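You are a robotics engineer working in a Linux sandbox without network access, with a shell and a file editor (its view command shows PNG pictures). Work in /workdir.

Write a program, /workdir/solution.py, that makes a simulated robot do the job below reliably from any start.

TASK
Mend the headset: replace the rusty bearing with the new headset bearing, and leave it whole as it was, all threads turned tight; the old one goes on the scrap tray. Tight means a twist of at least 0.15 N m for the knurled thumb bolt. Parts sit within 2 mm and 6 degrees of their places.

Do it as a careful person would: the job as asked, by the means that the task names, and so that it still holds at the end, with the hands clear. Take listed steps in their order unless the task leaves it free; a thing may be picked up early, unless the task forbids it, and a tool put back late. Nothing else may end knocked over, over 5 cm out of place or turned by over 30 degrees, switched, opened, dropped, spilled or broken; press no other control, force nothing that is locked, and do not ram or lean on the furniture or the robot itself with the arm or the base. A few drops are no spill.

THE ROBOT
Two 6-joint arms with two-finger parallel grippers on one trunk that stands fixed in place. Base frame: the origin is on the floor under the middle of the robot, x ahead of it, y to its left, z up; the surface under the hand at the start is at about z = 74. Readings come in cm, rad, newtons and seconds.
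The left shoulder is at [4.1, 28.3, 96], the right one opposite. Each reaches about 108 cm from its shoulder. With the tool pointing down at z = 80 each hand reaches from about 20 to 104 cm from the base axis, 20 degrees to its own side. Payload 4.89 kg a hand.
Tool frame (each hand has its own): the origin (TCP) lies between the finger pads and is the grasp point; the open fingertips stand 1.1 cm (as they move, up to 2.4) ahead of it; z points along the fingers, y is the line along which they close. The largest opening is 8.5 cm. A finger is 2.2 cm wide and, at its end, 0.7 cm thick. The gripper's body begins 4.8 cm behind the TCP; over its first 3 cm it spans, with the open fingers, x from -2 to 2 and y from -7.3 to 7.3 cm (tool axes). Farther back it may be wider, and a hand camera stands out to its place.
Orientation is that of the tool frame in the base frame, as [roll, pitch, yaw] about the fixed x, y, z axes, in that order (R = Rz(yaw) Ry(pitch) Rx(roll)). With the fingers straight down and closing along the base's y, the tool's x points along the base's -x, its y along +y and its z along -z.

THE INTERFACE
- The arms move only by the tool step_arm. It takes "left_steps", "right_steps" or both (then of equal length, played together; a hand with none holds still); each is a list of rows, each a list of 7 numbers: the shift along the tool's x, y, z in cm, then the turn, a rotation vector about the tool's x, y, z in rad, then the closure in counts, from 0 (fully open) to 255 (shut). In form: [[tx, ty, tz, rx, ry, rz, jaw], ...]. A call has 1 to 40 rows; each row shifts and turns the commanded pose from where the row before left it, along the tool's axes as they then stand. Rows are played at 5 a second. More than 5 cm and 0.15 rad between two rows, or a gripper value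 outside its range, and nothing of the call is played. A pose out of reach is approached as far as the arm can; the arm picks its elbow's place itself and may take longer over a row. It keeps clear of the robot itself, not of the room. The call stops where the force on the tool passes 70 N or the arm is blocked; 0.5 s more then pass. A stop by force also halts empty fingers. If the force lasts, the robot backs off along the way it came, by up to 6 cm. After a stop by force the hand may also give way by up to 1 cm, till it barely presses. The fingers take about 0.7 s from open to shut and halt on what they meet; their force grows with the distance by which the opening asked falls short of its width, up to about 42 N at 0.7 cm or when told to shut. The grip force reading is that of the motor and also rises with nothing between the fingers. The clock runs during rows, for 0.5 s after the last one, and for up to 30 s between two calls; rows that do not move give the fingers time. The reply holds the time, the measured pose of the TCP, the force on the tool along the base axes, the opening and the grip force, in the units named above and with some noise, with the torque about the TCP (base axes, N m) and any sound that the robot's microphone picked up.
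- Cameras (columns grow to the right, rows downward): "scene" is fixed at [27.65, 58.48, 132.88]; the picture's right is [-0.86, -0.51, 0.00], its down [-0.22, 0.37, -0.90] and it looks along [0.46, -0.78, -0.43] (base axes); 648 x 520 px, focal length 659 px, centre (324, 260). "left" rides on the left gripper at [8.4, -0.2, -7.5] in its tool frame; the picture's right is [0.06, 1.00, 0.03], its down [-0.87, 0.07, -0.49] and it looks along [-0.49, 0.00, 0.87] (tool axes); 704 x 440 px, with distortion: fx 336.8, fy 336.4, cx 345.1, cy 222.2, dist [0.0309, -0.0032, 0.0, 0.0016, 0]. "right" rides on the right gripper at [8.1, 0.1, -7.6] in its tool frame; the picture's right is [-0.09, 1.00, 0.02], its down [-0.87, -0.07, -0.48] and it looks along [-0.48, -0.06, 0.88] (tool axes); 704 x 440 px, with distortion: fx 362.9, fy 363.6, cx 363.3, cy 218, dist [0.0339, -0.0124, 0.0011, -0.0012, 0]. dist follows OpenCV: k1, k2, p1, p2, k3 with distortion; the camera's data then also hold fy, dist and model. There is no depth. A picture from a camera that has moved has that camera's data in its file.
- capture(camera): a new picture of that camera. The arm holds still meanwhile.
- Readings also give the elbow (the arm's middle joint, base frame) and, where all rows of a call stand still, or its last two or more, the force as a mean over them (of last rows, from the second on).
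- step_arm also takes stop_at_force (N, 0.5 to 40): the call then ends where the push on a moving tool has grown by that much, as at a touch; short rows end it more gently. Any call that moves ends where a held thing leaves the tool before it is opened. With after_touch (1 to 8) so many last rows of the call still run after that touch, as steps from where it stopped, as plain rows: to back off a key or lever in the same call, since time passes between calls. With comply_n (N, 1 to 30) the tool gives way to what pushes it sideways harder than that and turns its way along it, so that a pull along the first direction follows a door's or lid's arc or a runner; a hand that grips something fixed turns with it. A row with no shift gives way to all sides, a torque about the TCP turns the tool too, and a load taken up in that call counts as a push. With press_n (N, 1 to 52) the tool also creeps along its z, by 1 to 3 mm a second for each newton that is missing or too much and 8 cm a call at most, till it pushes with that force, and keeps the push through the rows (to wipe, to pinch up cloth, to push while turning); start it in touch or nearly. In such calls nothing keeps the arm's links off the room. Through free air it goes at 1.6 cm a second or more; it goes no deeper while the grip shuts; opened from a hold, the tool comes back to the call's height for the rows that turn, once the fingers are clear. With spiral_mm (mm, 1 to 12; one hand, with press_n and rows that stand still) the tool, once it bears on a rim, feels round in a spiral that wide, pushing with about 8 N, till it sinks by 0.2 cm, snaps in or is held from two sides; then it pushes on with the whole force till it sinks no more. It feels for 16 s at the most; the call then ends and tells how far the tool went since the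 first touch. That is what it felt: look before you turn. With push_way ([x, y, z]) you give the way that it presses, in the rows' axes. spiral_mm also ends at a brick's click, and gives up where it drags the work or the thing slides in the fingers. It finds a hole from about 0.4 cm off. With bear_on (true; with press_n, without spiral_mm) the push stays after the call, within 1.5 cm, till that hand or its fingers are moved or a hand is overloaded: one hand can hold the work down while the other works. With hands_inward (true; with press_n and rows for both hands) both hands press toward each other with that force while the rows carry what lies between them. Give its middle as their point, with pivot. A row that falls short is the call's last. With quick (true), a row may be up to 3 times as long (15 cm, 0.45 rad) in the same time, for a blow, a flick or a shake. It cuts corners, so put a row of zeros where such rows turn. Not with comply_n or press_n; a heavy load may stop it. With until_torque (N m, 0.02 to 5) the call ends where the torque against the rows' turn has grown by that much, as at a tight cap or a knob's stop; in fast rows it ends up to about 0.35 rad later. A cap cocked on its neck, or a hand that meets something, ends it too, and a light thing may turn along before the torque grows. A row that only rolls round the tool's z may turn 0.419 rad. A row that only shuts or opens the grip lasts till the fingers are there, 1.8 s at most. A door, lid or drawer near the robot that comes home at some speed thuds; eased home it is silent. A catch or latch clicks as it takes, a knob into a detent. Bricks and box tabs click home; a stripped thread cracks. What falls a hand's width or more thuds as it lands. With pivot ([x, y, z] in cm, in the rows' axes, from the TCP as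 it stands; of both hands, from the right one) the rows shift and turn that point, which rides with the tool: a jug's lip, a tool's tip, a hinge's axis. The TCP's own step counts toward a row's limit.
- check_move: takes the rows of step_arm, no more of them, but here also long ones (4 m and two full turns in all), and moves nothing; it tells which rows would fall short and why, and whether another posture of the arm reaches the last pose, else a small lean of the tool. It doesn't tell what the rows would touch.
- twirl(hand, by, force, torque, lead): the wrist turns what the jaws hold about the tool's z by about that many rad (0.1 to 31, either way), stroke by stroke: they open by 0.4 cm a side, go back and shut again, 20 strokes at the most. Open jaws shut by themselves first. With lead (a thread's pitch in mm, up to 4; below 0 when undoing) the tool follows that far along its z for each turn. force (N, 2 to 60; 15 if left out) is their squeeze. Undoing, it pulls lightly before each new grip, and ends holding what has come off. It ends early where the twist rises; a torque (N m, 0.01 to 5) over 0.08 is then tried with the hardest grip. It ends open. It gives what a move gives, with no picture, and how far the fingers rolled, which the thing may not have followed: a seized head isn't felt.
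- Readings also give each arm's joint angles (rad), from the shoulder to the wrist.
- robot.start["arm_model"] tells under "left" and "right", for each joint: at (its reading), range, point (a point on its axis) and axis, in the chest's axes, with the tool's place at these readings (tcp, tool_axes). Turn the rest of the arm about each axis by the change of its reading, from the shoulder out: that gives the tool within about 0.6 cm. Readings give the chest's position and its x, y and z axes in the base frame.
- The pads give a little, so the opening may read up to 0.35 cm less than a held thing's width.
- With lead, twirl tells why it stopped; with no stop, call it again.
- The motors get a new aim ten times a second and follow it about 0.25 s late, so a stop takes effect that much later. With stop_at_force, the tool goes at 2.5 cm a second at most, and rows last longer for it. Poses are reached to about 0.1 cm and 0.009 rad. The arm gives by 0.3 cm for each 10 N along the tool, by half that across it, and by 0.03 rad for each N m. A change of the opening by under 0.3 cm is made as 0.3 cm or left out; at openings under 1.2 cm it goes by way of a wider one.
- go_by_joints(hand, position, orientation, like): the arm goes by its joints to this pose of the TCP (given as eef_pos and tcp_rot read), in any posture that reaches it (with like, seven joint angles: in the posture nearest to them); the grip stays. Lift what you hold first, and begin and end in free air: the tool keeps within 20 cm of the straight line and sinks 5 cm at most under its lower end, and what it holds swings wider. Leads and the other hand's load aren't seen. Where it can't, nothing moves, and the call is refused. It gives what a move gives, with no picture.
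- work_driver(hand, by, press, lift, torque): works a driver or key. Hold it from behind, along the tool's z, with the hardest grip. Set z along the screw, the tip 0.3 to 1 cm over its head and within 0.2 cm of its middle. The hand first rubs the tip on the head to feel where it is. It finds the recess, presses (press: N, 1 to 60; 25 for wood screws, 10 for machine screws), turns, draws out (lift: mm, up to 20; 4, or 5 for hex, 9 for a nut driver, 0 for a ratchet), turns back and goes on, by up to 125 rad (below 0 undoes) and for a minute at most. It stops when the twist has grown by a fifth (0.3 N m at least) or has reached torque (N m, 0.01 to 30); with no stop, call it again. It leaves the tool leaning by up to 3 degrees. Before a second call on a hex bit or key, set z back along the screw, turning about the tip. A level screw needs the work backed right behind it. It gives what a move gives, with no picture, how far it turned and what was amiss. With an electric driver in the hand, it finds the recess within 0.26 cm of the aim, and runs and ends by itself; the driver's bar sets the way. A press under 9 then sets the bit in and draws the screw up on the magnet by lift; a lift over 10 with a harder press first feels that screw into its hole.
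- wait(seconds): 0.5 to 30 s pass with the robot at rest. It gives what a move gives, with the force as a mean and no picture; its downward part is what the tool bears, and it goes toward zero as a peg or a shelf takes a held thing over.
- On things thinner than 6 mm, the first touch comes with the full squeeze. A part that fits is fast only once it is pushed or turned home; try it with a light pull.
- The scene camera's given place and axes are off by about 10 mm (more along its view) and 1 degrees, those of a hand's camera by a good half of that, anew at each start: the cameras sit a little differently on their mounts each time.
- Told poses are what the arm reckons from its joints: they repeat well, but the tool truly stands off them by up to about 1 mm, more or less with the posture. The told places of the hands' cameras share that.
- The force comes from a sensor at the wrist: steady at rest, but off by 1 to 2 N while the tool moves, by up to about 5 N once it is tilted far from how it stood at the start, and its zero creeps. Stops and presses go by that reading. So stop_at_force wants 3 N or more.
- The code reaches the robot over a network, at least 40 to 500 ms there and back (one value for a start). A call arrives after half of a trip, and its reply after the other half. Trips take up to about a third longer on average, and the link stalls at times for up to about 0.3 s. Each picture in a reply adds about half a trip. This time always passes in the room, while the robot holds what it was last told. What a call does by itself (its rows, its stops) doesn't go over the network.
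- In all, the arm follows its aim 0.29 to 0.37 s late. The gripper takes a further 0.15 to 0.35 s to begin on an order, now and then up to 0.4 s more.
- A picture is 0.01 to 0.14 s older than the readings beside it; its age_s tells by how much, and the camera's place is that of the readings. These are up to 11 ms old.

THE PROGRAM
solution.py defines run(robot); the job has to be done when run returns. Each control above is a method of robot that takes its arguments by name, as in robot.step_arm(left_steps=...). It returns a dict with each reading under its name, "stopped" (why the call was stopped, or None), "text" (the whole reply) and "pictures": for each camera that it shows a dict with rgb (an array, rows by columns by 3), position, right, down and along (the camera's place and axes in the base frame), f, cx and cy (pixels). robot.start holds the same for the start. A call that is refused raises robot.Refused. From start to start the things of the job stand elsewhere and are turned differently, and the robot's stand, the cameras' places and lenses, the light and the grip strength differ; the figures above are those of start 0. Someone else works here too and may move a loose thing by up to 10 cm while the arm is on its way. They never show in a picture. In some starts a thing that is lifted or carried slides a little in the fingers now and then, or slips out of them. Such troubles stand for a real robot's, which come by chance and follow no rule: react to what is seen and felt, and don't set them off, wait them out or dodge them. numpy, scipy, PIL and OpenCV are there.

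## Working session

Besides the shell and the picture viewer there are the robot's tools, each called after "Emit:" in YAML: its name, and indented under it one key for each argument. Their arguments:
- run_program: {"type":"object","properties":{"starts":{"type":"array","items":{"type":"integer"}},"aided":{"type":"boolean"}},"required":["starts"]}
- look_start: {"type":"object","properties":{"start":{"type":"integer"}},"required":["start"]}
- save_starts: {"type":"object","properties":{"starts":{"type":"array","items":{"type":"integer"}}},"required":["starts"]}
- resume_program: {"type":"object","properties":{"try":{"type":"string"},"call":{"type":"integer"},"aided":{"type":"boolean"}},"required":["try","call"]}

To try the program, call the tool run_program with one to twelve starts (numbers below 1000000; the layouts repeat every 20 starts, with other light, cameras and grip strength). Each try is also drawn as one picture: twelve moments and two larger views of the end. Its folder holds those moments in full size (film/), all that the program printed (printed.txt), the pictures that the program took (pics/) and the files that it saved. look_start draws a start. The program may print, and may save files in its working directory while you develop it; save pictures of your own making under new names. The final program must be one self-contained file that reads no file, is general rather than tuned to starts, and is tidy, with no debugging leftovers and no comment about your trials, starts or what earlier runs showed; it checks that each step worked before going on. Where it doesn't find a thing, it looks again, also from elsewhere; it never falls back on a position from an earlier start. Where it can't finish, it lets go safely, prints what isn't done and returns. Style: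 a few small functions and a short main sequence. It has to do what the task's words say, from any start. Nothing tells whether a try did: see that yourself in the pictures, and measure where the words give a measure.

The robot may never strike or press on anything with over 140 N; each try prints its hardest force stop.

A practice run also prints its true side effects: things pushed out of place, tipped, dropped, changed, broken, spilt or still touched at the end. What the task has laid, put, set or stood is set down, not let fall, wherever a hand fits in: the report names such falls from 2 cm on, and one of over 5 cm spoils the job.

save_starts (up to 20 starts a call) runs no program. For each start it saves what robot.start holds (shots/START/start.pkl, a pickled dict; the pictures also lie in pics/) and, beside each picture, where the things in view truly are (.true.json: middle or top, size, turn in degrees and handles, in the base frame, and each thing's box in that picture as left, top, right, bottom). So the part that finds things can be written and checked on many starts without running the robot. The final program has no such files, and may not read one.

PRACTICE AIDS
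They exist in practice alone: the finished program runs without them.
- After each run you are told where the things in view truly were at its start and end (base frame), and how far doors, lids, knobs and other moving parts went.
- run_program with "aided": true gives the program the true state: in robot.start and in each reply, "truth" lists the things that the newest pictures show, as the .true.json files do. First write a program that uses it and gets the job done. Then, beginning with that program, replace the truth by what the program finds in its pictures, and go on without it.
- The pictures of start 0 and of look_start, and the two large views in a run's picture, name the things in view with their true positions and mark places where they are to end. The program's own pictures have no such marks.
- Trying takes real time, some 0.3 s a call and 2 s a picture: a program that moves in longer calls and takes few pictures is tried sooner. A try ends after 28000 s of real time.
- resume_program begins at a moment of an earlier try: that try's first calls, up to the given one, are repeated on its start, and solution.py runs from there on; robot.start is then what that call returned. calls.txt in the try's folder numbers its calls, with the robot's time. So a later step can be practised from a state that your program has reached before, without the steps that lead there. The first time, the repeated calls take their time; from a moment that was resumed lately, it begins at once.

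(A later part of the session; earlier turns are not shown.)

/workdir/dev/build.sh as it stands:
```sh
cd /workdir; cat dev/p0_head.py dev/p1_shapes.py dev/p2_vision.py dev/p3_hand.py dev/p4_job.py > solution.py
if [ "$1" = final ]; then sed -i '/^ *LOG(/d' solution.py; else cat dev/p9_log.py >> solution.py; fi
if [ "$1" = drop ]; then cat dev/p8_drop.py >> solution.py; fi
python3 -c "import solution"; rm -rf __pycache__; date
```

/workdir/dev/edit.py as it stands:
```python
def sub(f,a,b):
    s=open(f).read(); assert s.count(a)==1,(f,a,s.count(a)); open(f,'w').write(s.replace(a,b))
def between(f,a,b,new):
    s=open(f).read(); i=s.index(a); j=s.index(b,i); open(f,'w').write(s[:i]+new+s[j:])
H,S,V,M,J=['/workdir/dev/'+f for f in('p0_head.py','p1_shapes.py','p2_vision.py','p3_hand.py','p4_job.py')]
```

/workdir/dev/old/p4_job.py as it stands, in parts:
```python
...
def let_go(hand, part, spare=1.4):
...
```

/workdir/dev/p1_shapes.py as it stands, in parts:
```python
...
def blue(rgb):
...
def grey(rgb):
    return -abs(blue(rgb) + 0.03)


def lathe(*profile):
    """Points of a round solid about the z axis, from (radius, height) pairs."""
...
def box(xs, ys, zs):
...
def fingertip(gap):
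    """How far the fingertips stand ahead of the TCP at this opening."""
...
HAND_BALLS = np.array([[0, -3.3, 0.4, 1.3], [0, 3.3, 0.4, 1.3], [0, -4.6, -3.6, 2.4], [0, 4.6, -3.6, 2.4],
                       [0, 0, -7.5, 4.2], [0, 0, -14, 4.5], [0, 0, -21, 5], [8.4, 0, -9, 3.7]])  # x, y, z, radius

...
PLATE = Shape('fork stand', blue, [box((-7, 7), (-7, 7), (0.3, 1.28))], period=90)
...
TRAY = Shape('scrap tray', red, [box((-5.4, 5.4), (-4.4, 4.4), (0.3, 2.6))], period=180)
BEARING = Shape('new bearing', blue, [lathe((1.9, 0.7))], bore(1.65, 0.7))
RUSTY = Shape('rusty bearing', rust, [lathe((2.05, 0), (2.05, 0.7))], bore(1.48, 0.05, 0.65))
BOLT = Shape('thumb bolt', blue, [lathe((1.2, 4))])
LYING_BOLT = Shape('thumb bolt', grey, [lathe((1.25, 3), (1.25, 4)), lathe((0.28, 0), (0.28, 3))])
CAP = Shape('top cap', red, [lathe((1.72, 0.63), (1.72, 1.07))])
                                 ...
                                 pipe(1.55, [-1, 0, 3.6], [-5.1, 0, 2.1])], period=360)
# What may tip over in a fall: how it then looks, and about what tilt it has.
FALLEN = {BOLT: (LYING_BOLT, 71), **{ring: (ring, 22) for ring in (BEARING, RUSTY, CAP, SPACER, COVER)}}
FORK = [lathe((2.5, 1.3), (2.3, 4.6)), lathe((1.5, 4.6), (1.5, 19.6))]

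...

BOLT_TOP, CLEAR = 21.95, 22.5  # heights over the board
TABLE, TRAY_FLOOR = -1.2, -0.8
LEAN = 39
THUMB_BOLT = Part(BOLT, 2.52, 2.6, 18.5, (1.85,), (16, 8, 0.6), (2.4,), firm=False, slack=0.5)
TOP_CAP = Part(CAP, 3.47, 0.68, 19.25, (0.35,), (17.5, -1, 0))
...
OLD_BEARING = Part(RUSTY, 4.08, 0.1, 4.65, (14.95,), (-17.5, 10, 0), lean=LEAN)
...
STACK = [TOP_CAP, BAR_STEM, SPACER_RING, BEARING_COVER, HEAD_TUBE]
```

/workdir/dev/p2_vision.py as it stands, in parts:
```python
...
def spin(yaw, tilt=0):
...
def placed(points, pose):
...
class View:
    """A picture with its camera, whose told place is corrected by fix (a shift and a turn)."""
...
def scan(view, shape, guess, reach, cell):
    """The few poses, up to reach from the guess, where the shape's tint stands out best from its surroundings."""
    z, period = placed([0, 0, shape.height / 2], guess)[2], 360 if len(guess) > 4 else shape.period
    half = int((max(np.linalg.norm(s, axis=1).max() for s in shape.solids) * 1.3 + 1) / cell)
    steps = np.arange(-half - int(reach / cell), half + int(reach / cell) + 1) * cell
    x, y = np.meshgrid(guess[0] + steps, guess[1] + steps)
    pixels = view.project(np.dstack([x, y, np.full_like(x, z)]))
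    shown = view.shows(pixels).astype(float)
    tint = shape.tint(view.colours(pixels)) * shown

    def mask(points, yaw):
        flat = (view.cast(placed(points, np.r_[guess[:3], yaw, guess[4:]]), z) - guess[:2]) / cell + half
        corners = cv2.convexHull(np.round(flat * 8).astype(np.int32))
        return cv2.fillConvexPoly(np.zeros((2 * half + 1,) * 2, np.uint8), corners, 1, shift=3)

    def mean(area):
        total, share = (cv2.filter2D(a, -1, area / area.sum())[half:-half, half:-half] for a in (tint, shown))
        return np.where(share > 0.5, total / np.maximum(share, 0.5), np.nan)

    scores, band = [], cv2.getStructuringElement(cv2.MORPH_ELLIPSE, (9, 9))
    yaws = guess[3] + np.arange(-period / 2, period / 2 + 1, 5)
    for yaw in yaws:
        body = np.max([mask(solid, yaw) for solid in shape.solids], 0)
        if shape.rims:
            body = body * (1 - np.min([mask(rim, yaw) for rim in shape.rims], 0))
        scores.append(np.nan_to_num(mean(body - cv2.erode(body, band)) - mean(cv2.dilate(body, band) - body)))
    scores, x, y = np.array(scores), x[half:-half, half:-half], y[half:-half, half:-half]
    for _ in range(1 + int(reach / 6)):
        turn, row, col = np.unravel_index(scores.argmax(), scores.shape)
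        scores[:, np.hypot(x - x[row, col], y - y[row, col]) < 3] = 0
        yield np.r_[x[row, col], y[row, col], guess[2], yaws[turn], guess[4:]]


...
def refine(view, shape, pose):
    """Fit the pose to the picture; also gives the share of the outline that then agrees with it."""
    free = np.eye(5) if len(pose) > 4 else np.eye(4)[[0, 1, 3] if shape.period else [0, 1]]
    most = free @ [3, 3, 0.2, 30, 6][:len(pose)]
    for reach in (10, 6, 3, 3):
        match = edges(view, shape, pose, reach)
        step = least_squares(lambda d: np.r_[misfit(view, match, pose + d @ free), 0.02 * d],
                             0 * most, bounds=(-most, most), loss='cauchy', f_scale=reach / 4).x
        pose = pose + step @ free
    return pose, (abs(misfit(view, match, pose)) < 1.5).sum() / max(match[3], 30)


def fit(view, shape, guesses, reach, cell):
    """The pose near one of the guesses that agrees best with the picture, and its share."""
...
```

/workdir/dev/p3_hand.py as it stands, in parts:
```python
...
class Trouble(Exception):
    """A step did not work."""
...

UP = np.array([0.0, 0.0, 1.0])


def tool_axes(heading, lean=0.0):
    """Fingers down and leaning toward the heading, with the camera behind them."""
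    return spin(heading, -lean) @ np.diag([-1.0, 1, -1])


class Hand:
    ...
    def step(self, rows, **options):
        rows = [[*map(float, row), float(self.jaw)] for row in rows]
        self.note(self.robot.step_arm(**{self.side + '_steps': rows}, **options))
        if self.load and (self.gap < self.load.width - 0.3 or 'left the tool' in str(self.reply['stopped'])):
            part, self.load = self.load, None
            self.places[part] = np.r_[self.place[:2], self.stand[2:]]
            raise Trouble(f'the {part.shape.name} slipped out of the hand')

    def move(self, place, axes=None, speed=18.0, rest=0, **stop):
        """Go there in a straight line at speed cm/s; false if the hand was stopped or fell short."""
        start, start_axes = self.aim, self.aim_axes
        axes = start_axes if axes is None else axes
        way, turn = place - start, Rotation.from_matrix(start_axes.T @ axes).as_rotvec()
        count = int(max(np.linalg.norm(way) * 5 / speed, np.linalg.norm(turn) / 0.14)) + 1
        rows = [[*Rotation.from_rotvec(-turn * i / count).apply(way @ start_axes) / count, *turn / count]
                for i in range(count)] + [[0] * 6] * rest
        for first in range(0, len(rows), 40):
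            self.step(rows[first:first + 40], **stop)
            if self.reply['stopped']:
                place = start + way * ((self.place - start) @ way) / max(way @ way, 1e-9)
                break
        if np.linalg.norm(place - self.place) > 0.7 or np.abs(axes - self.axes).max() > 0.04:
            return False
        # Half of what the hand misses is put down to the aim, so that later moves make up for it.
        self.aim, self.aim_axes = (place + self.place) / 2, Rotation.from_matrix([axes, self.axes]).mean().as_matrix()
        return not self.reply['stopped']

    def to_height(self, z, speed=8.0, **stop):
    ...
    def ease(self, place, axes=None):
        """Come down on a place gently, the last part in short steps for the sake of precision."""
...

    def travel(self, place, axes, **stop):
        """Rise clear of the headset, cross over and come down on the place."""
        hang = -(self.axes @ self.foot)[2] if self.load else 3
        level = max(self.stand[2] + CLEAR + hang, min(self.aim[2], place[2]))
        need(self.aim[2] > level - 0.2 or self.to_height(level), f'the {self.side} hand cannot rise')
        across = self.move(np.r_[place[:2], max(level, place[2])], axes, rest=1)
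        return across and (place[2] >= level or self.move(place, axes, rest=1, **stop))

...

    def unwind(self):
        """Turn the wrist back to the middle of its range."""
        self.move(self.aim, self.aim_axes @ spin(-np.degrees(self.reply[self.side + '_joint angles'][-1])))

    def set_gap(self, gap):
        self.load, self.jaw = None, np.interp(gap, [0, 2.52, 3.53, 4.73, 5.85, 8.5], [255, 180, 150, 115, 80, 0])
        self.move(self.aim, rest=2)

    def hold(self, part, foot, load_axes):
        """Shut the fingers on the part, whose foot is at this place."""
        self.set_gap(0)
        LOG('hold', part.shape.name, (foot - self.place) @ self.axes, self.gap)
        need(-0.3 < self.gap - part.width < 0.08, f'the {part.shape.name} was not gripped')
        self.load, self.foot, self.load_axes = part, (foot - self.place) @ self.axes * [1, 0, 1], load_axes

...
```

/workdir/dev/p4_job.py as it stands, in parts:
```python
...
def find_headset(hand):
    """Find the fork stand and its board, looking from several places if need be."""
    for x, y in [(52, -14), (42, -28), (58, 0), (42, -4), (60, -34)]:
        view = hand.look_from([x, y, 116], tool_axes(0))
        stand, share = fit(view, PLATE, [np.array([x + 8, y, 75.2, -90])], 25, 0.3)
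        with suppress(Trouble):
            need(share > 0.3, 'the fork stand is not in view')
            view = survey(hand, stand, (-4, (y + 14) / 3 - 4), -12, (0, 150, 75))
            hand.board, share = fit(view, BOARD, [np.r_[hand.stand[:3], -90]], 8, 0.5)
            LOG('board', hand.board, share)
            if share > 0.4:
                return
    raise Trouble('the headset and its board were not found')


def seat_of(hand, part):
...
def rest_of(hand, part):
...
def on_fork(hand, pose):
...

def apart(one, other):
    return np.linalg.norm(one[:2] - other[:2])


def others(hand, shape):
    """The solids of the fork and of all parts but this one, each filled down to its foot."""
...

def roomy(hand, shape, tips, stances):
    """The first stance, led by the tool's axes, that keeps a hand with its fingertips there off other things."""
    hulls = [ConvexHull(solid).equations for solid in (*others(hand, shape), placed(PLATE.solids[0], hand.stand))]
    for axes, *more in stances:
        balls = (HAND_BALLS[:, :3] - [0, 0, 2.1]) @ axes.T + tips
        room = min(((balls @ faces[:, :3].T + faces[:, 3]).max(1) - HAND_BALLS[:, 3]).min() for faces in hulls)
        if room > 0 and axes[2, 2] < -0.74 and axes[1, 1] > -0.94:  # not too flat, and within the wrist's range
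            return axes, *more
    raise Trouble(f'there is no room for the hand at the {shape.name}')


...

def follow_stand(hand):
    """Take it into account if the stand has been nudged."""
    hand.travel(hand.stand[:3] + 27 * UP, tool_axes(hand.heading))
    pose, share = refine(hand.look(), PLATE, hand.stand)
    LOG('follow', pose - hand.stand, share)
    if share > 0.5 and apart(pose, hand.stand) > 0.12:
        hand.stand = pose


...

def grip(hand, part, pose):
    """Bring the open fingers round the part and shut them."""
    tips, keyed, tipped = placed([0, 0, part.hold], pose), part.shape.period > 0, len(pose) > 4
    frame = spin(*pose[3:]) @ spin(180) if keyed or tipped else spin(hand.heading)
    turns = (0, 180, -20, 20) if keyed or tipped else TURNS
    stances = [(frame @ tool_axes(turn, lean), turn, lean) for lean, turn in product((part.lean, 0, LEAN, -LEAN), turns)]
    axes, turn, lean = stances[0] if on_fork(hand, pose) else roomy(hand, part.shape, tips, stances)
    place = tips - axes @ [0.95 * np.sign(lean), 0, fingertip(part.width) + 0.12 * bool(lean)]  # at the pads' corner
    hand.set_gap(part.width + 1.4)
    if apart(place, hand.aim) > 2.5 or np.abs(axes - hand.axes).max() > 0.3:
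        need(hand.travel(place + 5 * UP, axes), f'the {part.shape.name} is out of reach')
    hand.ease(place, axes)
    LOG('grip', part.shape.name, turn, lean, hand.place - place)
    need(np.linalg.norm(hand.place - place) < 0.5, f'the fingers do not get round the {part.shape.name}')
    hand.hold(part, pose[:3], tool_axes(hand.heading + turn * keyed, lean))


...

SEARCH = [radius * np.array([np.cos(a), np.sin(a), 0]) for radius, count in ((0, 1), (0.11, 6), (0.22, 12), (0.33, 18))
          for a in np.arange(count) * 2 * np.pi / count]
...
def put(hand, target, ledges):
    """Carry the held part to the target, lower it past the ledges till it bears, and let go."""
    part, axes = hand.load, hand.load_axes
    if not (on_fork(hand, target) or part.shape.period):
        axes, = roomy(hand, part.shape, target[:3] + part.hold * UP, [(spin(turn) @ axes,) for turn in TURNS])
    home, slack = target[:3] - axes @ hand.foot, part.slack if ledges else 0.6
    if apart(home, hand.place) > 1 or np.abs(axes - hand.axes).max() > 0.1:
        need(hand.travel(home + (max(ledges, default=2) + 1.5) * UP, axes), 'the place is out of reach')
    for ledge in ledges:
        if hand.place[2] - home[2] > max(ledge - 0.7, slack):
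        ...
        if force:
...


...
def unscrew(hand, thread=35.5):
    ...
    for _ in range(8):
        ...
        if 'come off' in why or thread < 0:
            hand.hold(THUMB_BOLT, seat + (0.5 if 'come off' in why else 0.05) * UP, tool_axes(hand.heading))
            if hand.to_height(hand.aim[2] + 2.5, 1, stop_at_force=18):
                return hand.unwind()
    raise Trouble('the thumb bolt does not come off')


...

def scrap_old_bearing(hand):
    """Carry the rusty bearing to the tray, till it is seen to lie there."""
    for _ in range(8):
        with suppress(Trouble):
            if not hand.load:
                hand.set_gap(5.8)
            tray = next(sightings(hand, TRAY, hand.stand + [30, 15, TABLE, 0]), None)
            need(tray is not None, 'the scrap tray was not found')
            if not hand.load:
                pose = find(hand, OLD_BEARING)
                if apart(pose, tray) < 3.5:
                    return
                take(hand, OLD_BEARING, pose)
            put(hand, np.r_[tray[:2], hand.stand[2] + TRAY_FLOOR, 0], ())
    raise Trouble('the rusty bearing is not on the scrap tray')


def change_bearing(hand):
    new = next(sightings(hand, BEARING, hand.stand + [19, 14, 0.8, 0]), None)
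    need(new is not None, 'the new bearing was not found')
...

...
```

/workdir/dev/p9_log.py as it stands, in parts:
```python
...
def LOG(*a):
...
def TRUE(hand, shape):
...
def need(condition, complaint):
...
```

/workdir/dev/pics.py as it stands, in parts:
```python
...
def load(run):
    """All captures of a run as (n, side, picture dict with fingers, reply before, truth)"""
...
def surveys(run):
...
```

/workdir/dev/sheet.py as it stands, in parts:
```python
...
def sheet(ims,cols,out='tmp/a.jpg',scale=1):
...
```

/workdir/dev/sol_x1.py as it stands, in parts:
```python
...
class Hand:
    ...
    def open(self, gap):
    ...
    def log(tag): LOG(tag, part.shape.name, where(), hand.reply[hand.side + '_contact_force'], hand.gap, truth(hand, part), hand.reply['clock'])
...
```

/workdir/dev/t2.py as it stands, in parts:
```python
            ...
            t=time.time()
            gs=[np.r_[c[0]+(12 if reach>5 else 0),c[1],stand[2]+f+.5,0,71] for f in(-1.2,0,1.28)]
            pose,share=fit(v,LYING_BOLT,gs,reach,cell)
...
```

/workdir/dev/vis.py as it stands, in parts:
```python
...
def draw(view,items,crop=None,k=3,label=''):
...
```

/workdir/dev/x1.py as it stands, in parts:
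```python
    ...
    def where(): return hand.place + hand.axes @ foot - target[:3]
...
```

View /workdir/tmp/a.jpg

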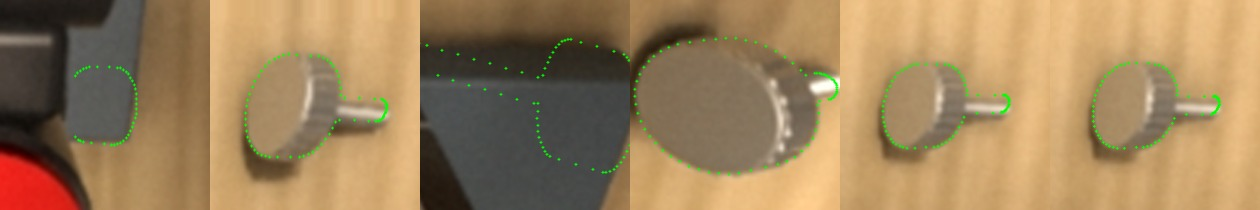

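```bash
cd /workdir/dev && python3 - <<'E'
from edit import *
sub(S,"-abs(blue(rgb) + 0.03)","-abs(blue(rgb) + 0.05)")
sub(S,"lathe((0.28, 0), (0.28, 3))])","lathe((0.28, 0), (0.28, 3))], period=360)")
sub(S,"# What may tip over in a fall: how it then looks, and about what tilt it has.\nFALLEN = {BOLT: (LYING_BOLT, 71), **{ring: (ring, 22) for","# What may tip over in a fall: how it then looks, about how high its foot is, and its tilt.\nFALLEN = {BOLT: (LYING_BOLT, 0.28, 71), **{ring: (ring, 0.6, 22) for")
sub(V,"    free = np.eye(5) if len(pose) > 4 else np.eye(4)[[0, 1, 3] if shape.period else [0, 1]]","    free = np.eye(len(pose))[[0, 1, 3] if shape.period else [0, 1, 2, 3, 4] if len(pose) > 4 else [0, 1]]")
between(V,"    def mean(area):","    scores, band",'''    def mean(values, area):
        total, share = (cv2.filter2D(a, -1, area / area.sum())[half:-half, half:-half] for a in (values, shown))
        return np.where(share > 0.5, total / np.maximum(share, 0.5), np.nan)

''')
sub(V,'''        scores.append(np.nan_to_num(mean(body - cv2.erode(body, band)) - mean(cv2.dilate(body, band) - body)))
''','''        inner, outer = body - cv2.erode(body, band), cv2.dilate(body, band) - body
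        around = mean(tint, outer)
        scores.append(np.nan_to_num(mean(tint, inner) - around - 0.7 * abs(mean(tint ** 2, outer) - around ** 2) ** 0.5, nan=-1))
''')
sub(V,"< 3] = 0","< 3] = -1")
E
cd .. && sed -i 's/f+.5,0,71/f+.28,0,71/' dev/t2.py && python3 dev/t2.py
cat > solution.py <<'E'
def run(robot):
    for rows in ([[-10,0,0,0,0,0,0]], [[-60,0,0,0,0,0,0],[0,0,10,0,0,0,0]], [[0,0,0,0,0,3.12,0]], [[-5,5,5,0.3,0.4,1.5,0]]):
        try: print(robot.check_move(left_steps=rows))
        except robot.Refused as e: print('refused',e)
E
```

```text
62 [ 50.31 -20.72  74.98   1.04  71.  ] 0.6 [-0.   -0.18 -0.07] 17.9
62 [ 50.31 -20.72  74.98   1.05  71.  ] 0.59 [-0.   -0.18 -0.07] 3.5
65 [ 51.4  -18.41  74.98 -46.15  71.  ] 0.75 [ 0.51  0.72 -0.07] 19.6
65 [ 50.36 -20.39  74.98  -7.03  71.  ] 0.75 [ 0.04 -0.12 -0.07] 4.3
68 [ 49.82 -20.3   73.78  -4.57  71.  ] 0.68 [-0.49  0.05 -1.27] 19.6
68 [ 49.82 -20.3   73.78  -4.57  71.  ] 0.68 [-0.49  0.05 -1.27] 3.9
```

Emit:
run_program:
  starts: [0]
  aided: true

```text
start 0: the program ran to its end; ended at 1 s after 4 calls; force stops 0; side effects: none; picture: runs/013_start0/film.png
truly, at the start (base frame, cm): headset bearing middle [82.9, 2.2, 76.4], turned 86.0 degrees; head tube middle [63.3, -5.4, 84.5], turned -105.0 degrees; bearing cover middle [62.9, -7.0, 89.4], turned -105.0 degrees; headset spacer middle [62.9, -7.0, 90.5], turned -105.0 degrees; handlebar stem middle [62.4, -9.1, 93.1], turned -105.0 degrees; top cap middle [62.9, -7.0, 95.0], turned -105.0 degrees; knurled thumb bolt middle [62.9, -7.0, 95.2], turned -105.0 degrees; scrap tray middle [95.1, 8.4, 75.3], turned -115.0 degrees
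truly, at the end (base frame, cm): headset bearing middle [82.9, 2.2, 76.4], turned 86.0 degrees; head tube middle [63.3, -5.4, 84.5], turned -105.0 degrees; bearing cover middle [62.9, -7.0, 89.4], turned -105.0 degrees; headset spacer middle [62.9, -7.0, 90.5], turned -105.0 degrees; handlebar stem middle [62.4, -9.1, 93.1], turned -105.0 degrees; top cap middle [62.9, -7.0, 95.0], turned -105.0 degrees; knurled thumb bolt middle [62.9, -7.0, 95.2], turned -105.0 degrees; scrap tray middle [95.1, 8.4, 75.3], turned -115.0 degrees
ntre': [95.1, 8.4, 75.3], 'size': [11.0, 9.0, 2.6], 'yaw': -115.0, 'tilt': 0, 'foot_top_z': [74.0, 76.6]}], 'pictures': {}}
{'stopped': None, 'text': 'every row is in reach', 'every row is in reach': '', 'truth': [{'name': 'headset bearing', 'centre': [82.9, 2.2, 76.4], 'size': [4.1, 4.1, 0.7], 'yaw': 86.0, 'tilt': 0, 'foot_top_z': [76.0, 76.7]}, {'name': 'head tube', 'centre': [63.3, -5.4, 84.5], 'size': [8.1, 4.8, 9.0], 'yaw': -105.0, 'tilt': 0, 'foot_top_z': [80.0, 89.0]}, {'name': 'bearing cover', 'centre': [62.9, -7.0, 89.4], 'size': [4.7, 4.7, 0.9], 'yaw': -105.0, 'tilt': 0, 'foot_top_z': [89.0, 89.9]}, {'name': 'headset spacer', 'centre': [62.9, -7.0, 90.5], 'size': [3.6, 3.6, 1.2], 'yaw': -105.0, 'tilt': 0, 'foot_top_z': [89.9, 91.1]}, {'name': 'handlebar stem', 'centre': [62.4, -9.1, 93.1], 'size': [9.7, 4.0, 4.0], 'yaw': -105.0, 'tilt': 0, 'foot_top_z': [91.0, 95.1]}, {'name': 'top cap', 'centre': [62.9, -7.0, 95.0], 'size': [3.5, 3.5, 1.1], 'yaw': -105.0, 'tilt': 0, 'foot_top_z': [94.5, 95.6]}, {'name': 'knurled thumb bolt', 'centre': [62.9, -7.0, 95.2], 'size': [2.5, 2.5, 4.0], 'yaw': -105.0, 'tilt': 0, 'foot_top_z': [93.2, 97.2]}, {'name': 'scrap tray', 'centre': [95.1, 8.4, 75.3], 'size': [11.0, 9.0, 2.6], 'yaw': -115.0, 'tilt':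 0, 'foot_top_z': [74.0, 76.6]}], 'pictures': {}}
{'stopped': None, 'text': 'every row is in reach', 'every row is in reach': '', 'truth': [{'name': 'headset bearing', 'centre': [82.9, 2.2, 76.4], 'size': [4.1, 4.1, 0.7], 'yaw': 86.0, 'tilt': 0, 'foot_top_z': [76.0, 76.7]}, {'name': 'head tube', 'centre': [63.3, -5.4, 84.5], 'size': [8.1, 4.8, 9.0], 'yaw': -105.0, 'tilt': 0, 'foot_top_z': [80.0, 89.0]}, {'name': 'bearing cover', 'centre': [62.9, -7.0, 89.4], 'size': [4.7, 4.7, 0.9], 'yaw': -105.0, 'tilt': 0, 'foot_top_z': [89.0, 89.9]}, {'name': 'headset spacer', 'centre': [62.9, -7.0, 90.5], 'size': [3.6, 3.6, 1.2], 'yaw': -105.0, 'tilt': 0, 'foot_top_z': [89.9, 91.1]}, {'name': 'handlebar stem', 'centre': [62.4, -9.1, 93.1], 'size': [9.7, 4.0, 4.0], 'yaw': -105.0, 'tilt': 0, 'foot_top_z': [91.0, 95.1]}, {'name': 'top cap', 'centre': [62.9, -7.0, 95.0], 'size': [3.5, 3.5, 1.1], 'yaw': -105.0, 'tilt': 0, 'foot_top_z': [94.5, 95.6]}, {'name': 'knurled thumb bolt', 'centre': [62.9, -7.0, 95.2], 'size': [2.5, 2.5, 4.0], 'yaw': -105.0, 'tilt': 0, 'foot_top_z': [93.2, 97.2]}, {'name': 'scrap tray', 'centre': [95.1, 8.4, 75.3], 'size': [11.0, 9.0, 2.6], 'yaw': -115.0, 'tilt': 0, 'foot_top_z': [74.0, 76.6]}], 'pictures': {}}
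```

```bash
cd /workdir && cut -c1-330 runs/013_start0/printed.txt | sed "s/'truth.*//"; awk '$1>=177 && $1<=205' runs/012_start115/log.txt | cut -c1-110 | sed 's/rusty bearing//'
```

```text
{'stopped': None, 'text': 'every row is in reach', 'every row is in reach': '', 
{'stopped': None, 'text': 'left hand would fall short: row 1, 2 (row 1: joint 3 at its end (1 is at the shoulder); short by 30.8 cm and 0.0 rad; no clear posture reaches the last pose from here)', 'left hand would fall short': 'row 1, 2 (row 1: joint 3 at its end (1 is at the shoulder); short by 30.8 cm and 0.0 rad; no clear pos
{'stopped': None, 'text': 'every row is in reach', 'every row is in reach': '', 
{'stopped': None, 'text': 'every row is in reach', 'every row is in reach': '', 
177 DROP  [17.73 10.06 25.07] T[73.5,6.9,74.8] y-29 t0
181 see 24 scrap tray [92.68 16.35 74.32 -8.52] 0.84 T[92.8,16.3,75.7] y171 t0
184 see 2.50  [ 78.25  12.86  75.52 -84.34] 0.12 T[73.5,6.9,74.8] y-29 t0
184 see 2.50  [ 78.54  12.45  74.32 -84.34] 0.12 T[73.5,6.9,74.8] y-29 t0
184 see 2.50  [ 78.33  12.29  75.69 -58.09  33.04] 0.25 T[73.5,6.9,74.8] y-29 t0
187 see 24  [100.9   17.82  75.52 -84.34] 0.18 T[73.5,6.9,74.8] y-29 t0
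187 see 24  [102.21  18.12  74.32 -84.34] 0.19 T[73.5,6.9,74.8] y-29 t0
187 see 24  [ 99.54  18.03  74.35 -72.59   5.71] 0.44 T[73.5,6.9,74.8] y-29 t0
189 see 24  [ 97.74  12.91  75.52 -84.34] 0.46 T[73.5,6.9,74.8] y-29 t0
190 NEED the way down is not free
190 see 24  [ 73.49   7.03  74.32 -84.34] 0.77 T[73.5,6.9,74.8] y-29 t0
193 see 2.50  [ 73.46   6.93  74.32 -84.34] 0.93 T[73.5,6.9,74.8] y-29 t0
198 grip  -90 39 [-0.01  0.08  0.95]
198 NEED the fingers do not get round the 
202 see 24 scrap tray [92.7  16.35 74.32 -8.44] 0.84 T[92.8,16.3,75.7] y171 t0
205 see 2.50  [ 73.44   6.92  74.32 -84.34] 0.93 T[73.5,6.9,74.8] y-29 t0
```

```bash
cd /workdir/dev && python3 - <<'E'
from edit import *
sub(S,"[8.4, 0, -9, 3.7]])","[9.3, 0, -8.4, 3.6]])")
sub(S,"FORK = [","GROUND = [box((-22, 22), (-15.5, 15.5), (-2, 0)), box((-90, 90), (-90, 90), (-5, -1.35))]  # board and table\nFORK = [")
sub(V,"period / 2 + 1, 5)","period / 2 + 1, 12 if tipped else 5)")
sub(V,"    z, period = placed([0, 0, shape.height / 2], guess)[2], 360 if len(guess) > 4 else shape.period\n","    tipped = len(guess) > 4\n    z, period = placed([0, 0, shape.height / 2], guess)[2], 360 if tipped else shape.period\n")
sub(V,'''        scores.append(np.nan_to_num(mean(tint, inner) - around - 0.7 * abs(mean(tint ** 2, outer) - around ** 2) ** 0.5, nan=-1))
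''','''        unevenness = np.sqrt(abs(mean(tint ** 2, outer) - around ** 2))
        scores.append(np.nan_to_num(mean(tint, inner) - around - 0.7 * unevenness, nan=-1))
''')
sub(M,'''            part, self.load = self.load, None
            self.places[part] = np.r_[self.place[:2], self.stand[2:]]
            raise Trouble(f'the {part.shape.name} slipped out of the hand')
''','''            part, foot = self.load, self.place + self.axes @ self.foot
            self.miss(part, foot, part.seat if apart(foot, self.stand) < 1 else 0, 'slipped out of the hand')

    def miss(self, part, place, height, complaint):
        """Open the fingers, and note where to seek a part that is not between them."""
        self.places[part] = np.r_[place[:2], self.stand[2] + height, self.stand[3]]
        self.set_gap(part.width + 1.4)
        raise Trouble(f'the {part.shape.name} {complaint}')
''')
sub(M,'''        need(-0.3 < self.gap - part.width < 0.08, f'the {part.shape.name} was not gripped')
''','''        if not -0.3 < self.gap - part.width < 0.08:
            self.miss(part, foot, 0, 'was not gripped')
''')
sub(M,'''UP = np.array([0.0, 0.0, 1.0])
''','''UP = np.array([0.0, 0.0, 1.0])


def apart(one, other):
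    return np.linalg.norm(one[:2] - other[:2])
''')
sub(M,"hang = -(self.axes @ self.foot)[2] if self.load else 3","hang = -(axes @ self.foot)[2] if self.load else 3")
sub(M,'''    def travel(''','''    def reaches(self, place, axes):
        above = np.r_[place[:2], self.stand[2] + CLEAR + 3]
        turn = Rotation.from_matrix(self.axes.T @ axes).as_rotvec()
        rows = np.array([[*(above - self.place) @ self.axes, *turn, self.jaw], [*(place - above) @ axes, 0, 0, 0, self.jaw]])
        return 'fall short' not in self.robot.check_move(**{self.side + '_steps': rows.tolist()})['text']

    def travel(''')
sub(J,'''def apart(one, other):
    return np.linalg.norm(one[:2] - other[:2])


''','')
between(J,"def roomy(","def follow_stand",'''def roomy(hand, shape, stances):
    """The first stance, led by the tool's place and axes, that is in reach and keeps the hand off other things."""
    solids = [*others(hand, shape), placed(PLATE.solids[0], hand.stand), *(placed(s, hand.board) for s in GROUND)]
    hulls = [ConvexHull(solid).equations for solid in solids]
    for place, axes, *more in stances:
        balls = HAND_BALLS[:, :3] @ axes.T + place
        room = min(((balls @ faces[:, :3].T + faces[:, 3]).max(1) - HAND_BALLS[:, 3]).min() for faces in hulls)
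        if room > 0 and axes[2, 2] < -0.74 and hand.reaches(place, axes):
            return place, axes, *more
    raise Trouble(f'there is no room for the hand at the {shape.name}')


TURNS = sorted(range(-165, 166, 15), key=abs)


def recognise(hand, shape, guess, reach, enough):
    """Poses that fit a new picture: as guessed, upright on the table, board or plate, or tipped over there."""
    view = hand.look(others(hand, shape))
    upright = [np.r_[guess[:2], hand.stand[2] + floor, guess[3]] for floor in (TABLE, 0, PLATE.height)]
    postures = [(shape, [guess[:4]]), (shape, upright)]
    if shape in FALLEN:
        look, lift, tilt = FALLEN[shape]
        postures.append((look, [np.r_[pose + [0, 0, lift, 0], tilt] for pose in upright]))
    for look, guesses in postures[len(guess) - 4:]:
        pose, share = fit(view, look, guesses, reach, 0.1 + reach / 500)
        LOG('see', reach, shape.name, pose, share, TRUE(hand, shape))
        if share > enough:
            yield pose


def sightings(hand, shape, guess):
    """Poses at which the thing seems to be, as seen from one high place after another."""
    for aside in ([0, 0], [8, 6], [-9, 0], [0, -14], [0, 12]):
        hand.travel(np.r_[(guess[:2] + 2 * hand.stand[:2]) / 3 + aside, hand.stand[2] + 29], tool_axes(hand.heading))
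        yield from recognise(hand, shape, guess, 24, 0.5)


def locate(hand, shape, guess):
    """The pose of a thing as seen from close by, or None; if it is not at the guess, it is sought all around."""
    choices = [tool_axes(hand.heading + turn, lean) for lean, turn in product((0, 20, LEAN), TURNS)]
    for near in chain([guess], sightings(hand, shape, guess)):
        with suppress(Trouble):
            tips = placed([0, 0, shape.height], near) + 4 * UP
            place, axes = roomy(hand, shape, [(tips - 2.1 * axes[:, 2], axes) for axes in choices])
            need(hand.travel(place + 0.5 * UP, axes, stop_at_force=8), 'the way down is not free')
            for pose in recognise(hand, shape, near, 2.5, 0.62):
                return pose
    return None


def find(hand, part):
    """Note where a part is that has left the fork; one that was lost near the steerer may have slid down it."""
    last = hand.places[part]
    pose = None if on_fork(hand, last) else locate(hand, part.shape, last)
    need(pose is not None or apart(last, hand.stand) < 3, f'the {part.shape.name} was not found')
    hand.places[part] = seat_of(hand, part) if pose is None else pose
    return hand.places[part]


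''')
between(J,"def grip(","SEARCH =",'''def grips(hand, part, pose):
    """Ways to take the part, the usual one first: the tool's place and axes, and the axes to carry it upright."""
    tips, keyed, tipped = placed([0, 0, part.hold], pose), part.shape.period > 0, len(pose) > 4
    frame = spin(*pose[3:]) @ spin(180) if keyed or tipped else spin(hand.heading)
    for lean, turn in product((part.lean, 28, 0, LEAN, -LEAN), (0, 180, -20, 20) if keyed or tipped else TURNS):
        axes = frame @ tool_axes(turn, lean)
        corner = [0.95 * np.sign(lean), 0, fingertip(part.width) + 0.12 * bool(lean)]
        yield tips - axes @ corner, axes, tool_axes(hand.heading + turn * keyed, lean)


def grip(hand, part, pose):
    """Bring the open fingers round the part and shut them."""
    ways = grips(hand, part, pose)
    place, axes, load_axes = next(ways) if on_fork(hand, pose) else roomy(hand, part.shape, ways)
    hand.set_gap(part.width + 1.4)
    if apart(place, hand.aim) > 2.5 or np.abs(axes - hand.axes).max() > 0.3:
        need(hand.travel(place + 5 * UP, axes), f'the {part.shape.name} is out of reach')
    hand.ease(place, axes)
    LOG('grip', part.shape.name, ANGLES(axes, hand), hand.place - place)
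    need(np.linalg.norm(hand.place - place) < 0.5, f'the fingers do not get round the {part.shape.name}')
    hand.hold(part, pose[:3], load_axes)


def take(hand, part):
    """Find the part, grip it and lift it a little; false if it lay or is held in an unusual way."""
    pose = find(hand, part)
    grip(hand, part, pose)
    if not hand.to_height(hand.aim[2] + 1.5, 1.5, stop_at_force=22):
        hand.let_go(part.width)
        raise Trouble(f'the {part.shape.name} does not lift')
    return len(pose) == 4 and np.allclose(hand.load_axes, tool_axes(hand.heading, part.lean))


''')
sub(J,'''    if not (on_fork(hand, target) or part.shape.period):
        axes, = roomy(hand, part.shape, target[:3] + part.hold * UP, [(spin(turn) @ axes,) for turn in TURNS])
    home, slack = target[:3] - axes @ hand.foot, part.slack if ledges else 0.6
''','''    ways = [(target[:3] - axes @ hand.foot, axes) for axes in (spin(turn) @ hand.load_axes for turn in TURNS)]
    home, axes = ways[0] if on_fork(hand, target) or part.shape.period else roomy(hand, part.shape, ways)
''')
sub(J,"    part, axes = hand.load, hand.load_axes\n","    part, slack = hand.load, hand.load.slack if ledges else 0.6\n")
sub(J,'''                hand.set_gap(part.width + 1.4)
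                follow_stand(hand)
            if not hand.load:
                take(hand, part, find(hand, part))
                need(len(hand.places[part]) == 4, f'the {part.shape.name} has to be stood upright first')
''','''                follow_stand(hand)
            need(hand.load or take(hand, part), f'the {part.shape.name} is not held straight')
''')
between(J,"def scrap_old_bearing(","def change_bearing",'''def scrap_old_bearing(hand):
    """Carry the rusty bearing to the tray, till it is seen to lie there."""
    def tray_floors():
        return (tray + [0, 0, 0.4, 0] for tray in sightings(hand, TRAY, hand.stand + [30, 15, TABLE, 0]))

    for _ in range(7):
        floor = next(tray_floors(), None)
        need(floor is not None, 'the scrap tray was not found')
        with suppress(Trouble):
            if not hand.load:
                take(hand, OLD_BEARING)
            put(hand, floor, ())
        if not hand.load and any(apart(pose, floor) < 3.5 for floor in tray_floors()
                                 for pose in recognise(hand, RUSTY, floor, 3, 0.55)):
            return
    raise Trouble('the rusty bearing is not on the scrap tray')


''')
sub(S,"TABLE, TRAY_FLOOR = -1.2, -0.8\nLEAN = 39\n","")
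sub(S,"BOLT_TOP, CLEAR = 21.95, 22.5  # heights over the board\n","TABLE, BOLT_TOP, CLEAR = -1.2, 21.95, 22.5  # heights over the board\nLEAN = 39  # of a hand whose palm has to pass the steerer\n")
sub(J,'''            hand.hold(THUMB_BOLT, seat + (0.5 if 'come off' in why else 0.05) * UP, tool_axes(hand.heading))
            if hand.to_height(hand.aim[2] + 2.5, 1, stop_at_force=18):
                return hand.unwind()
''','''            with suppress(Trouble):
                hand.hold(THUMB_BOLT, seat + (0.5 if 'come off' in why else 0.05) * UP, tool_axes(hand.heading))
                if hand.to_height(hand.aim[2] + 1, 1, stop_at_force=18):
                    return hand.unwind()
''')
E
cat >> p9_log.py <<'E'
def ANGLES(axes, hand):
    return np.round([np.degrees(np.arctan2(-axes[0, 1], axes[1, 1])) - hand.heading, np.degrees(np.arcsin(-axes[2, 0]))])
E
cat > resume.py <<'E'
"""usage: resume.py RUN CALL 'python body' -> appends a preamble that restores the state from the log"""
import sys,re,pickle,numpy as np
run,call,body=sys.argv[1],int(sys.argv[2]),sys.argv[3]
L=open(f'/workdir/runs/{run}/log.txt').read().split('\n')
v=lambda l:[[float(x) for x in m.split()] for m in re.findall(r'(?<!T)\[(.*?)\]',l)]
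sv=[v(l) for l in L if ' survey ' in l]; board=v([l for l in L if ' board ' in l][-1])[0]; hole=v([l for l in L if 'bolt holder' in l][0])[0]
open('/workdir/solution.py','a').write(f'''

def mend(left, right):
    (right.fix, right.stand), (left.fix, left.stand) = [map(np.array, s) for s in {sv}]
    right.heading, left.heading = right.stand[3] + 180, -22
    right.board = np.array({board})
    right.board[:2] += np.array({hole})[:2] - rest_of(right, THUMB_BOLT)[:2]
    left.board = right.board
    left.jaw = right.jaw = 80
    places = right.places
    places.update({{part: seat_of(right, part) for part in (THUMB_BOLT, *STACK, OLD_BEARING)}})
    def parked(*parts): places.update({{part: rest_of(right, part) for part in parts}})
    def lost(hand, part): places[part] = np.r_[hand.place[:2], hand.stand[2:]]
    {body}
''')
E
cd .. && grep -n "def unscrew" -A16 dev/p4_job.py
```

```text
298:def unscrew(hand, thread=35.5):
299-    """Undo the thumb bolt, whose thread is this many rad long, and draw it out."""
300-    hand.travel(hand.stand[:3] + (BOLT_TOP + 4) * UP, tool_axes(hand.heading))
301-    seat = seat_of(hand, THUMB_BOLT)[:3]
302-    for _ in range(8):
303-        why, rolled = twirl_bolt(hand, -25)
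304-        thread -= rolled
305-        if 'come off' in why or thread < 0:
306-            with suppress(Trouble):
307-                hand.hold(THUMB_BOLT, seat + (0.5 if 'come off' in why else 0.05) * UP, tool_axes(hand.heading))
308-                if hand.to_height(hand.aim[2] + 1, 1, stop_at_force=18):
309-                    return hand.unwind()
310-    raise Trouble('the thumb bolt does not come off')
311-
312-
313-def tighten(hand):
314-    """Screw the thumb bolt in till it no longer turns, and feel that its head is as low as it was."""
```

```bash
cd /workdir/dev && python3 - <<'E'
from edit import *
sub(J,'''            with suppress(Trouble):
                hand.hold(THUMB_BOLT, seat + (0.5 if 'come off' in why else 0.05) * UP, tool_axes(hand.heading))
                if hand.to_height(hand.aim[2] + 1, 1, stop_at_force=18):
                    return hand.unwind()
''','''            with suppress(Trouble):  # if the bolt is lost here, it is sought when it is to be parked
                hand.hold(THUMB_BOLT, seat + (0.5 if 'come off' in why else 0.05) * UP, tool_axes(hand.heading))
                if not hand.to_height(hand.aim[2] + 2.5, 1, stop_at_force=18):
                    continue
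            return
''')
sub(J,"            hand.unwind()\n","")
between(M,"    def unwind(","    def set_gap","")
sub(M,'''        across = self.move(''','''        wrist = self.reply[self.side + '_joint angles'][-1]
        if abs(wrist + turn_between(self.axes, axes)[2]) > 2.9:  # the wrist has to go the other way round
            self.move(self.aim, self.aim_axes @ spin(-np.degrees(wrist)))
        across = self.move(''')
sub(M,'''def tool_axes(''','''def turn_between(axes, other_axes):
    return Rotation.from_matrix(axes.T @ other_axes).as_rotvec()


def tool_axes(''')
sub(M,"Rotation.from_matrix(start_axes.T @ axes).as_rotvec()","turn_between(start_axes, axes)")
between(M,"        turn = Rotation.from_matrix(self.axes.T @ axes)","    def travel",'''        rows = np.array([[*(above - self.place) @ self.axes, *turn_between(self.axes, axes), self.jaw],
                         [*(place - above) @ axes, 0, 0, 0, self.jaw]])
        return 'fall short' not in self.robot.check_move(**{self.side + '_steps': rows.tolist()})['text']

''')
E
cd .. && bash dev/build.sh && python3 dev/resume.py 012_start102 59 'lost(right, THUMB_BOLT); park(right, THUMB_BOLT); mount(right, THUMB_BOLT)'
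```

```text
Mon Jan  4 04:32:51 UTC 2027
```

Emit:
resume_program:
  try: "012_start102"
  call: 59
  aided: true

```text
start 102: the program ran to its end; ended at 1973 s after 515 calls; force stops 0; side effects: none; picture: runs/014_start102/film.png
truly, at the start (base frame, cm): headset bearing middle [80.9, 5.5, 76.0], turned 95.0 degrees; head tube middle [64.5, -8.1, 84.1], turned -91.0 degrees; bearing cover middle [64.5, -9.8, 89.0], turned -91.0 degrees; headset spacer middle [64.5, -9.8, 90.1], turned -91.0 degrees; handlebar stem middle [64.5, -12.0, 92.7], turned -91.0 degrees; top cap middle [64.5, -9.8, 94.6], turned -91.0 degrees; knurled thumb bolt middle [64.5, -9.8, 94.8], turned -91.0 degrees; scrap tray middle [96.4, 9.8, 74.9], turned -161.0 degrees
truly, at the end (base frame, cm): headset bearing middle [80.9, 5.5, 76.0], turned 95.0 degrees; head tube middle [64.5, -8.1, 84.1], turned -91.0 degrees; bearing cover middle [64.5, -9.8, 89.0], turned -91.0 degrees; headset spacer middle [64.5, -9.8, 90.1], turned -91.0 degrees; handlebar stem middle [64.5, -12.0, 92.7], turned -91.0 degrees; top cap middle [64.5, -9.8, 94.6], turned -91.0 degrees; knurled thumb bolt middle [52.2, -20.5, 75.7], turned -125.0 degrees; scrap tray middle [96.4, 9.8, 74.9], turned -161.0 degrees
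The headset is not mended: the thumb bolt was not found.
```

```bash
cd /workdir && sed 's/thumb bolt//' runs/014_start102/log.txt | cut -c1-110 | head -50
```

```text
4 see 2.50  [ 70.17 -22.    74.7  -90.99] 0.00 T[52.2,-20.5,75.7] y-125 t71
4 see 2.50  [ 68.39 -21.59  73.5  -90.99] 0.00 T[52.2,-20.5,75.7] y-125 t71
4 see 2.50  [ 71.56 -25.61  74.98 -84.19  71.  ] 0.22 T[52.2,-20.5,75.7] y-125 t71
7 see 24  [ 54.55 -20.87  74.7  -90.99] 0.75 T[52.2,-20.5,75.7] y-125 t71
11 see 2.50  [ 54.09 -22.03  74.7  -90.99] 0.23 T[52.2,-20.5,75.7] y-125 t71
11 see 2.50  [ 53.81 -21.3   73.5  -90.99] 0.25 T[52.2,-20.5,75.7] y-125 t71
11 see 2.50  [  56.11  -20.4    73.78 -184.48   71.  ] 0.23 T[52.2,-20.5,75.7] y-125 t71
11 see 24  [ 54.55 -20.87  74.7  -90.99] 0.75 T[52.2,-20.5,75.7] y-125 t71
16 see 2.50  [ 54.12 -22.01  74.7  -90.99] 0.27 T[52.2,-20.5,75.7] y-125 t71
16 see 2.50  [ 53.85 -21.28  73.5  -90.99] 0.27 T[52.2,-20.5,75.7] y-125 t71
16 see 2.50  [  55.93  -21.86   74.98 -196.77   71.  ] 0.20 T[52.2,-20.5,75.7] y-125 t71
16 see 24  [ 49.83 -20.32  73.78  -4.42  71.  ] 0.78 T[52.2,-20.5,75.7] y-125 t71
21 see 2.50  [ 49.36 -22.01  73.5   -4.42] 0.08 T[52.2,-20.5,75.7] y-125 t71
21 see 2.50  [ 50.05 -19.8   73.78  -5.48  71.  ] 0.55 T[52.2,-20.5,75.7] y-125 t71
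24 see 24  [ 85.98 -20.06  74.7  -90.99] 0.48 T[52.2,-20.5,75.7] y-125 t71
24 see 24  [ 85.55 -19.97  75.98 -90.99] 0.53 T[52.2,-20.5,75.7] y-125 t71
28 see 2.50  [ 85.67 -21.01  75.98 -90.99] 0.27 T[52.2,-20.5,75.7] y-125 t71
28 see 2.50  [ 85.88 -20.08  74.7  -90.99] 0.35 T[52.2,-20.5,75.7] y-125 t71
28 see 2.50  [  87.05  -18.69   76.26 -143.97   71.  ] 0.34 T[52.2,-20.5,75.7] y-125 t71
28 see 24  [ 50.33 -20.72  74.98   1.26  71.  ] 0.65 T[52.2,-20.5,75.7] y-125 t71
33 see 2.50  [ 50.4  -22.93  75.98   1.26] 0.04 T[52.2,-20.5,75.7] y-125 t71
33 see 2.50  [ 50.03 -19.82  73.78  -6.12  71.  ] 0.52 T[52.2,-20.5,75.7] y-125 t71
36 see 24  [ 53.99 -20.85  74.7  -90.99] 0.58 T[52.2,-20.5,75.7] y-125 t71
40 see 2.50  [ 54.02 -21.96  74.7  -90.99] 0.25 T[52.2,-20.5,75.7] y-125 t71
40 see 2.50  [ 53.79 -21.24  73.5  -90.99] 0.33 T[52.2,-20.5,75.7] y-125 t71
40 see 2.50  [  56.34  -19.6    73.78 -176.26   71.  ] 0.22 T[52.2,-20.5,75.7] y-125 t71
40 see 24  [ 53.99 -20.85  74.7  -90.99] 0.58 T[52.2,-20.5,75.7] y-125 t71
45 see 2.50  [ 54.01 -22.02  74.7  -90.99] 0.25 T[52.2,-20.5,75.7] y-125 t71
45 see 2.50  [ 54.25 -22.74  75.98 -90.99] 0.29 T[52.2,-20.5,75.7] y-125 t71
45 see 2.50  [  55.87  -20.99   73.78 -193.79   71.  ] 0.26 T[52.2,-20.5,75.7] y-125 t71
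45 see 24  [ 50.12 -20.33  73.78  -4.73  71.  ] 0.70 T[52.2,-20.5,75.7] y-125 t71
50 see 2.50  [ 49.42 -21.71  73.5   -4.73] 0.04 T[52.2,-20.5,75.7] y-125 t71
50 see 2.50  [ 50.01 -19.77  73.78  -5.8   71.  ] 0.56 T[52.2,-20.5,75.7] y-125 t71
53 see 24  [ 89.21 -35.7   74.7  -90.99] 0.44 T[52.2,-20.5,75.7] y-125 t71
53 see 24  [ 89.21 -35.7   74.7  -90.99] 0.44 T[52.2,-20.5,75.7] y-125 t71
53 see 24  [ 49.8  -19.73  73.78  -6.03  71.  ] 0.71 T[52.2,-20.5,75.7] y-125 t71
57 see 2.50  [ 49.35 -22.15  73.5   -6.03] 0.08 T[52.2,-20.5,75.7] y-125 t71
57 see 2.50  [ 50.06 -19.82  73.78  -5.22  71.  ] 0.53 T[52.2,-20.5,75.7] y-125 t71
60 see 24  [ 59.54  -4.57  74.7  -90.99] 0.57 T[52.2,-20.5,75.7] y-125 t71
64 see 2.50  [ 57.75  -6.98  74.7  -90.99] 0.00 T[52.2,-20.5,75.7] y-125 t71
64 see 2.50  [ 60.57  -5.88  75.98 -90.99] 0.17 T[52.2,-20.5,75.7] y-125 t71
64 see 2.50  [  61.27   -2.69   74.98 -150.04   71.  ] 0.37 T[52.2,-20.5,75.7] y-125 t71
64 see 24  [ 59.19  -4.28  73.5  -90.99] 0.60 T[52.2,-20.5,75.7] y-125 t71
69 see 2.50  [ 59.61  -6.49  73.5  -90.99] 0.00 T[52.2,-20.5,75.7] y-125 t71
69 see 2.50  [ 59.61  -6.49  73.5  -90.99] 0.00 T[52.2,-20.5,75.7] y-125 t71
69 see 2.50  [  60.91   -3.11   76.26 -158.77   71.  ] 0.31 T[52.2,-20.5,75.7] y-125 t71
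69 see 24  [  61.93   -4.52   76.26 -182.31   71.  ] 0.71 T[52.2,-20.5,75.7] y-125 t71
74 see 2.50  [  63.48   -4.97   74.7  -182.31] 0.30 T[52.2,-20.5,75.7] y-125 t71
74 see 2.50  [  61.84   -2.44   73.78 -157.63   71.  ] 0.34 T[52.2,-20.5,75.7] y-125 t71
74 NEED the  was not found
```

```bash
cd /workdir && cat > dev/t2.py <<'E'
from pics import *
caps=load('014_start102'); fix,stand=surveys('012_start102')[0]
ims=[]
for n,s,p,last,T in caps:
    if n in (11,21,33,57):
        v=View(p,fix)
        pose,share=refine(v,LYING_BOLT,np.array([50.3,-20.5,74.98,0,71])); print(n,pose,share)
        ims.append(draw(v,[(LYING_BOLT,pose)],150,2))
sheet(ims,4)
E
python3 dev/t2.py
```

```text
11 [ 50.39 -20.6   74.98  -2.23  71.  ] 0.47126436781609193
21 [ 50.41 -20.51  74.98  -6.99  71.  ] 0.45161290322580644
33 [ 50.28 -20.41  74.98  -7.3   71.  ] 0.43333333333333335
57 [ 50.37 -20.51  74.98  -5.85  71.  ] 0.4891304347826087
```

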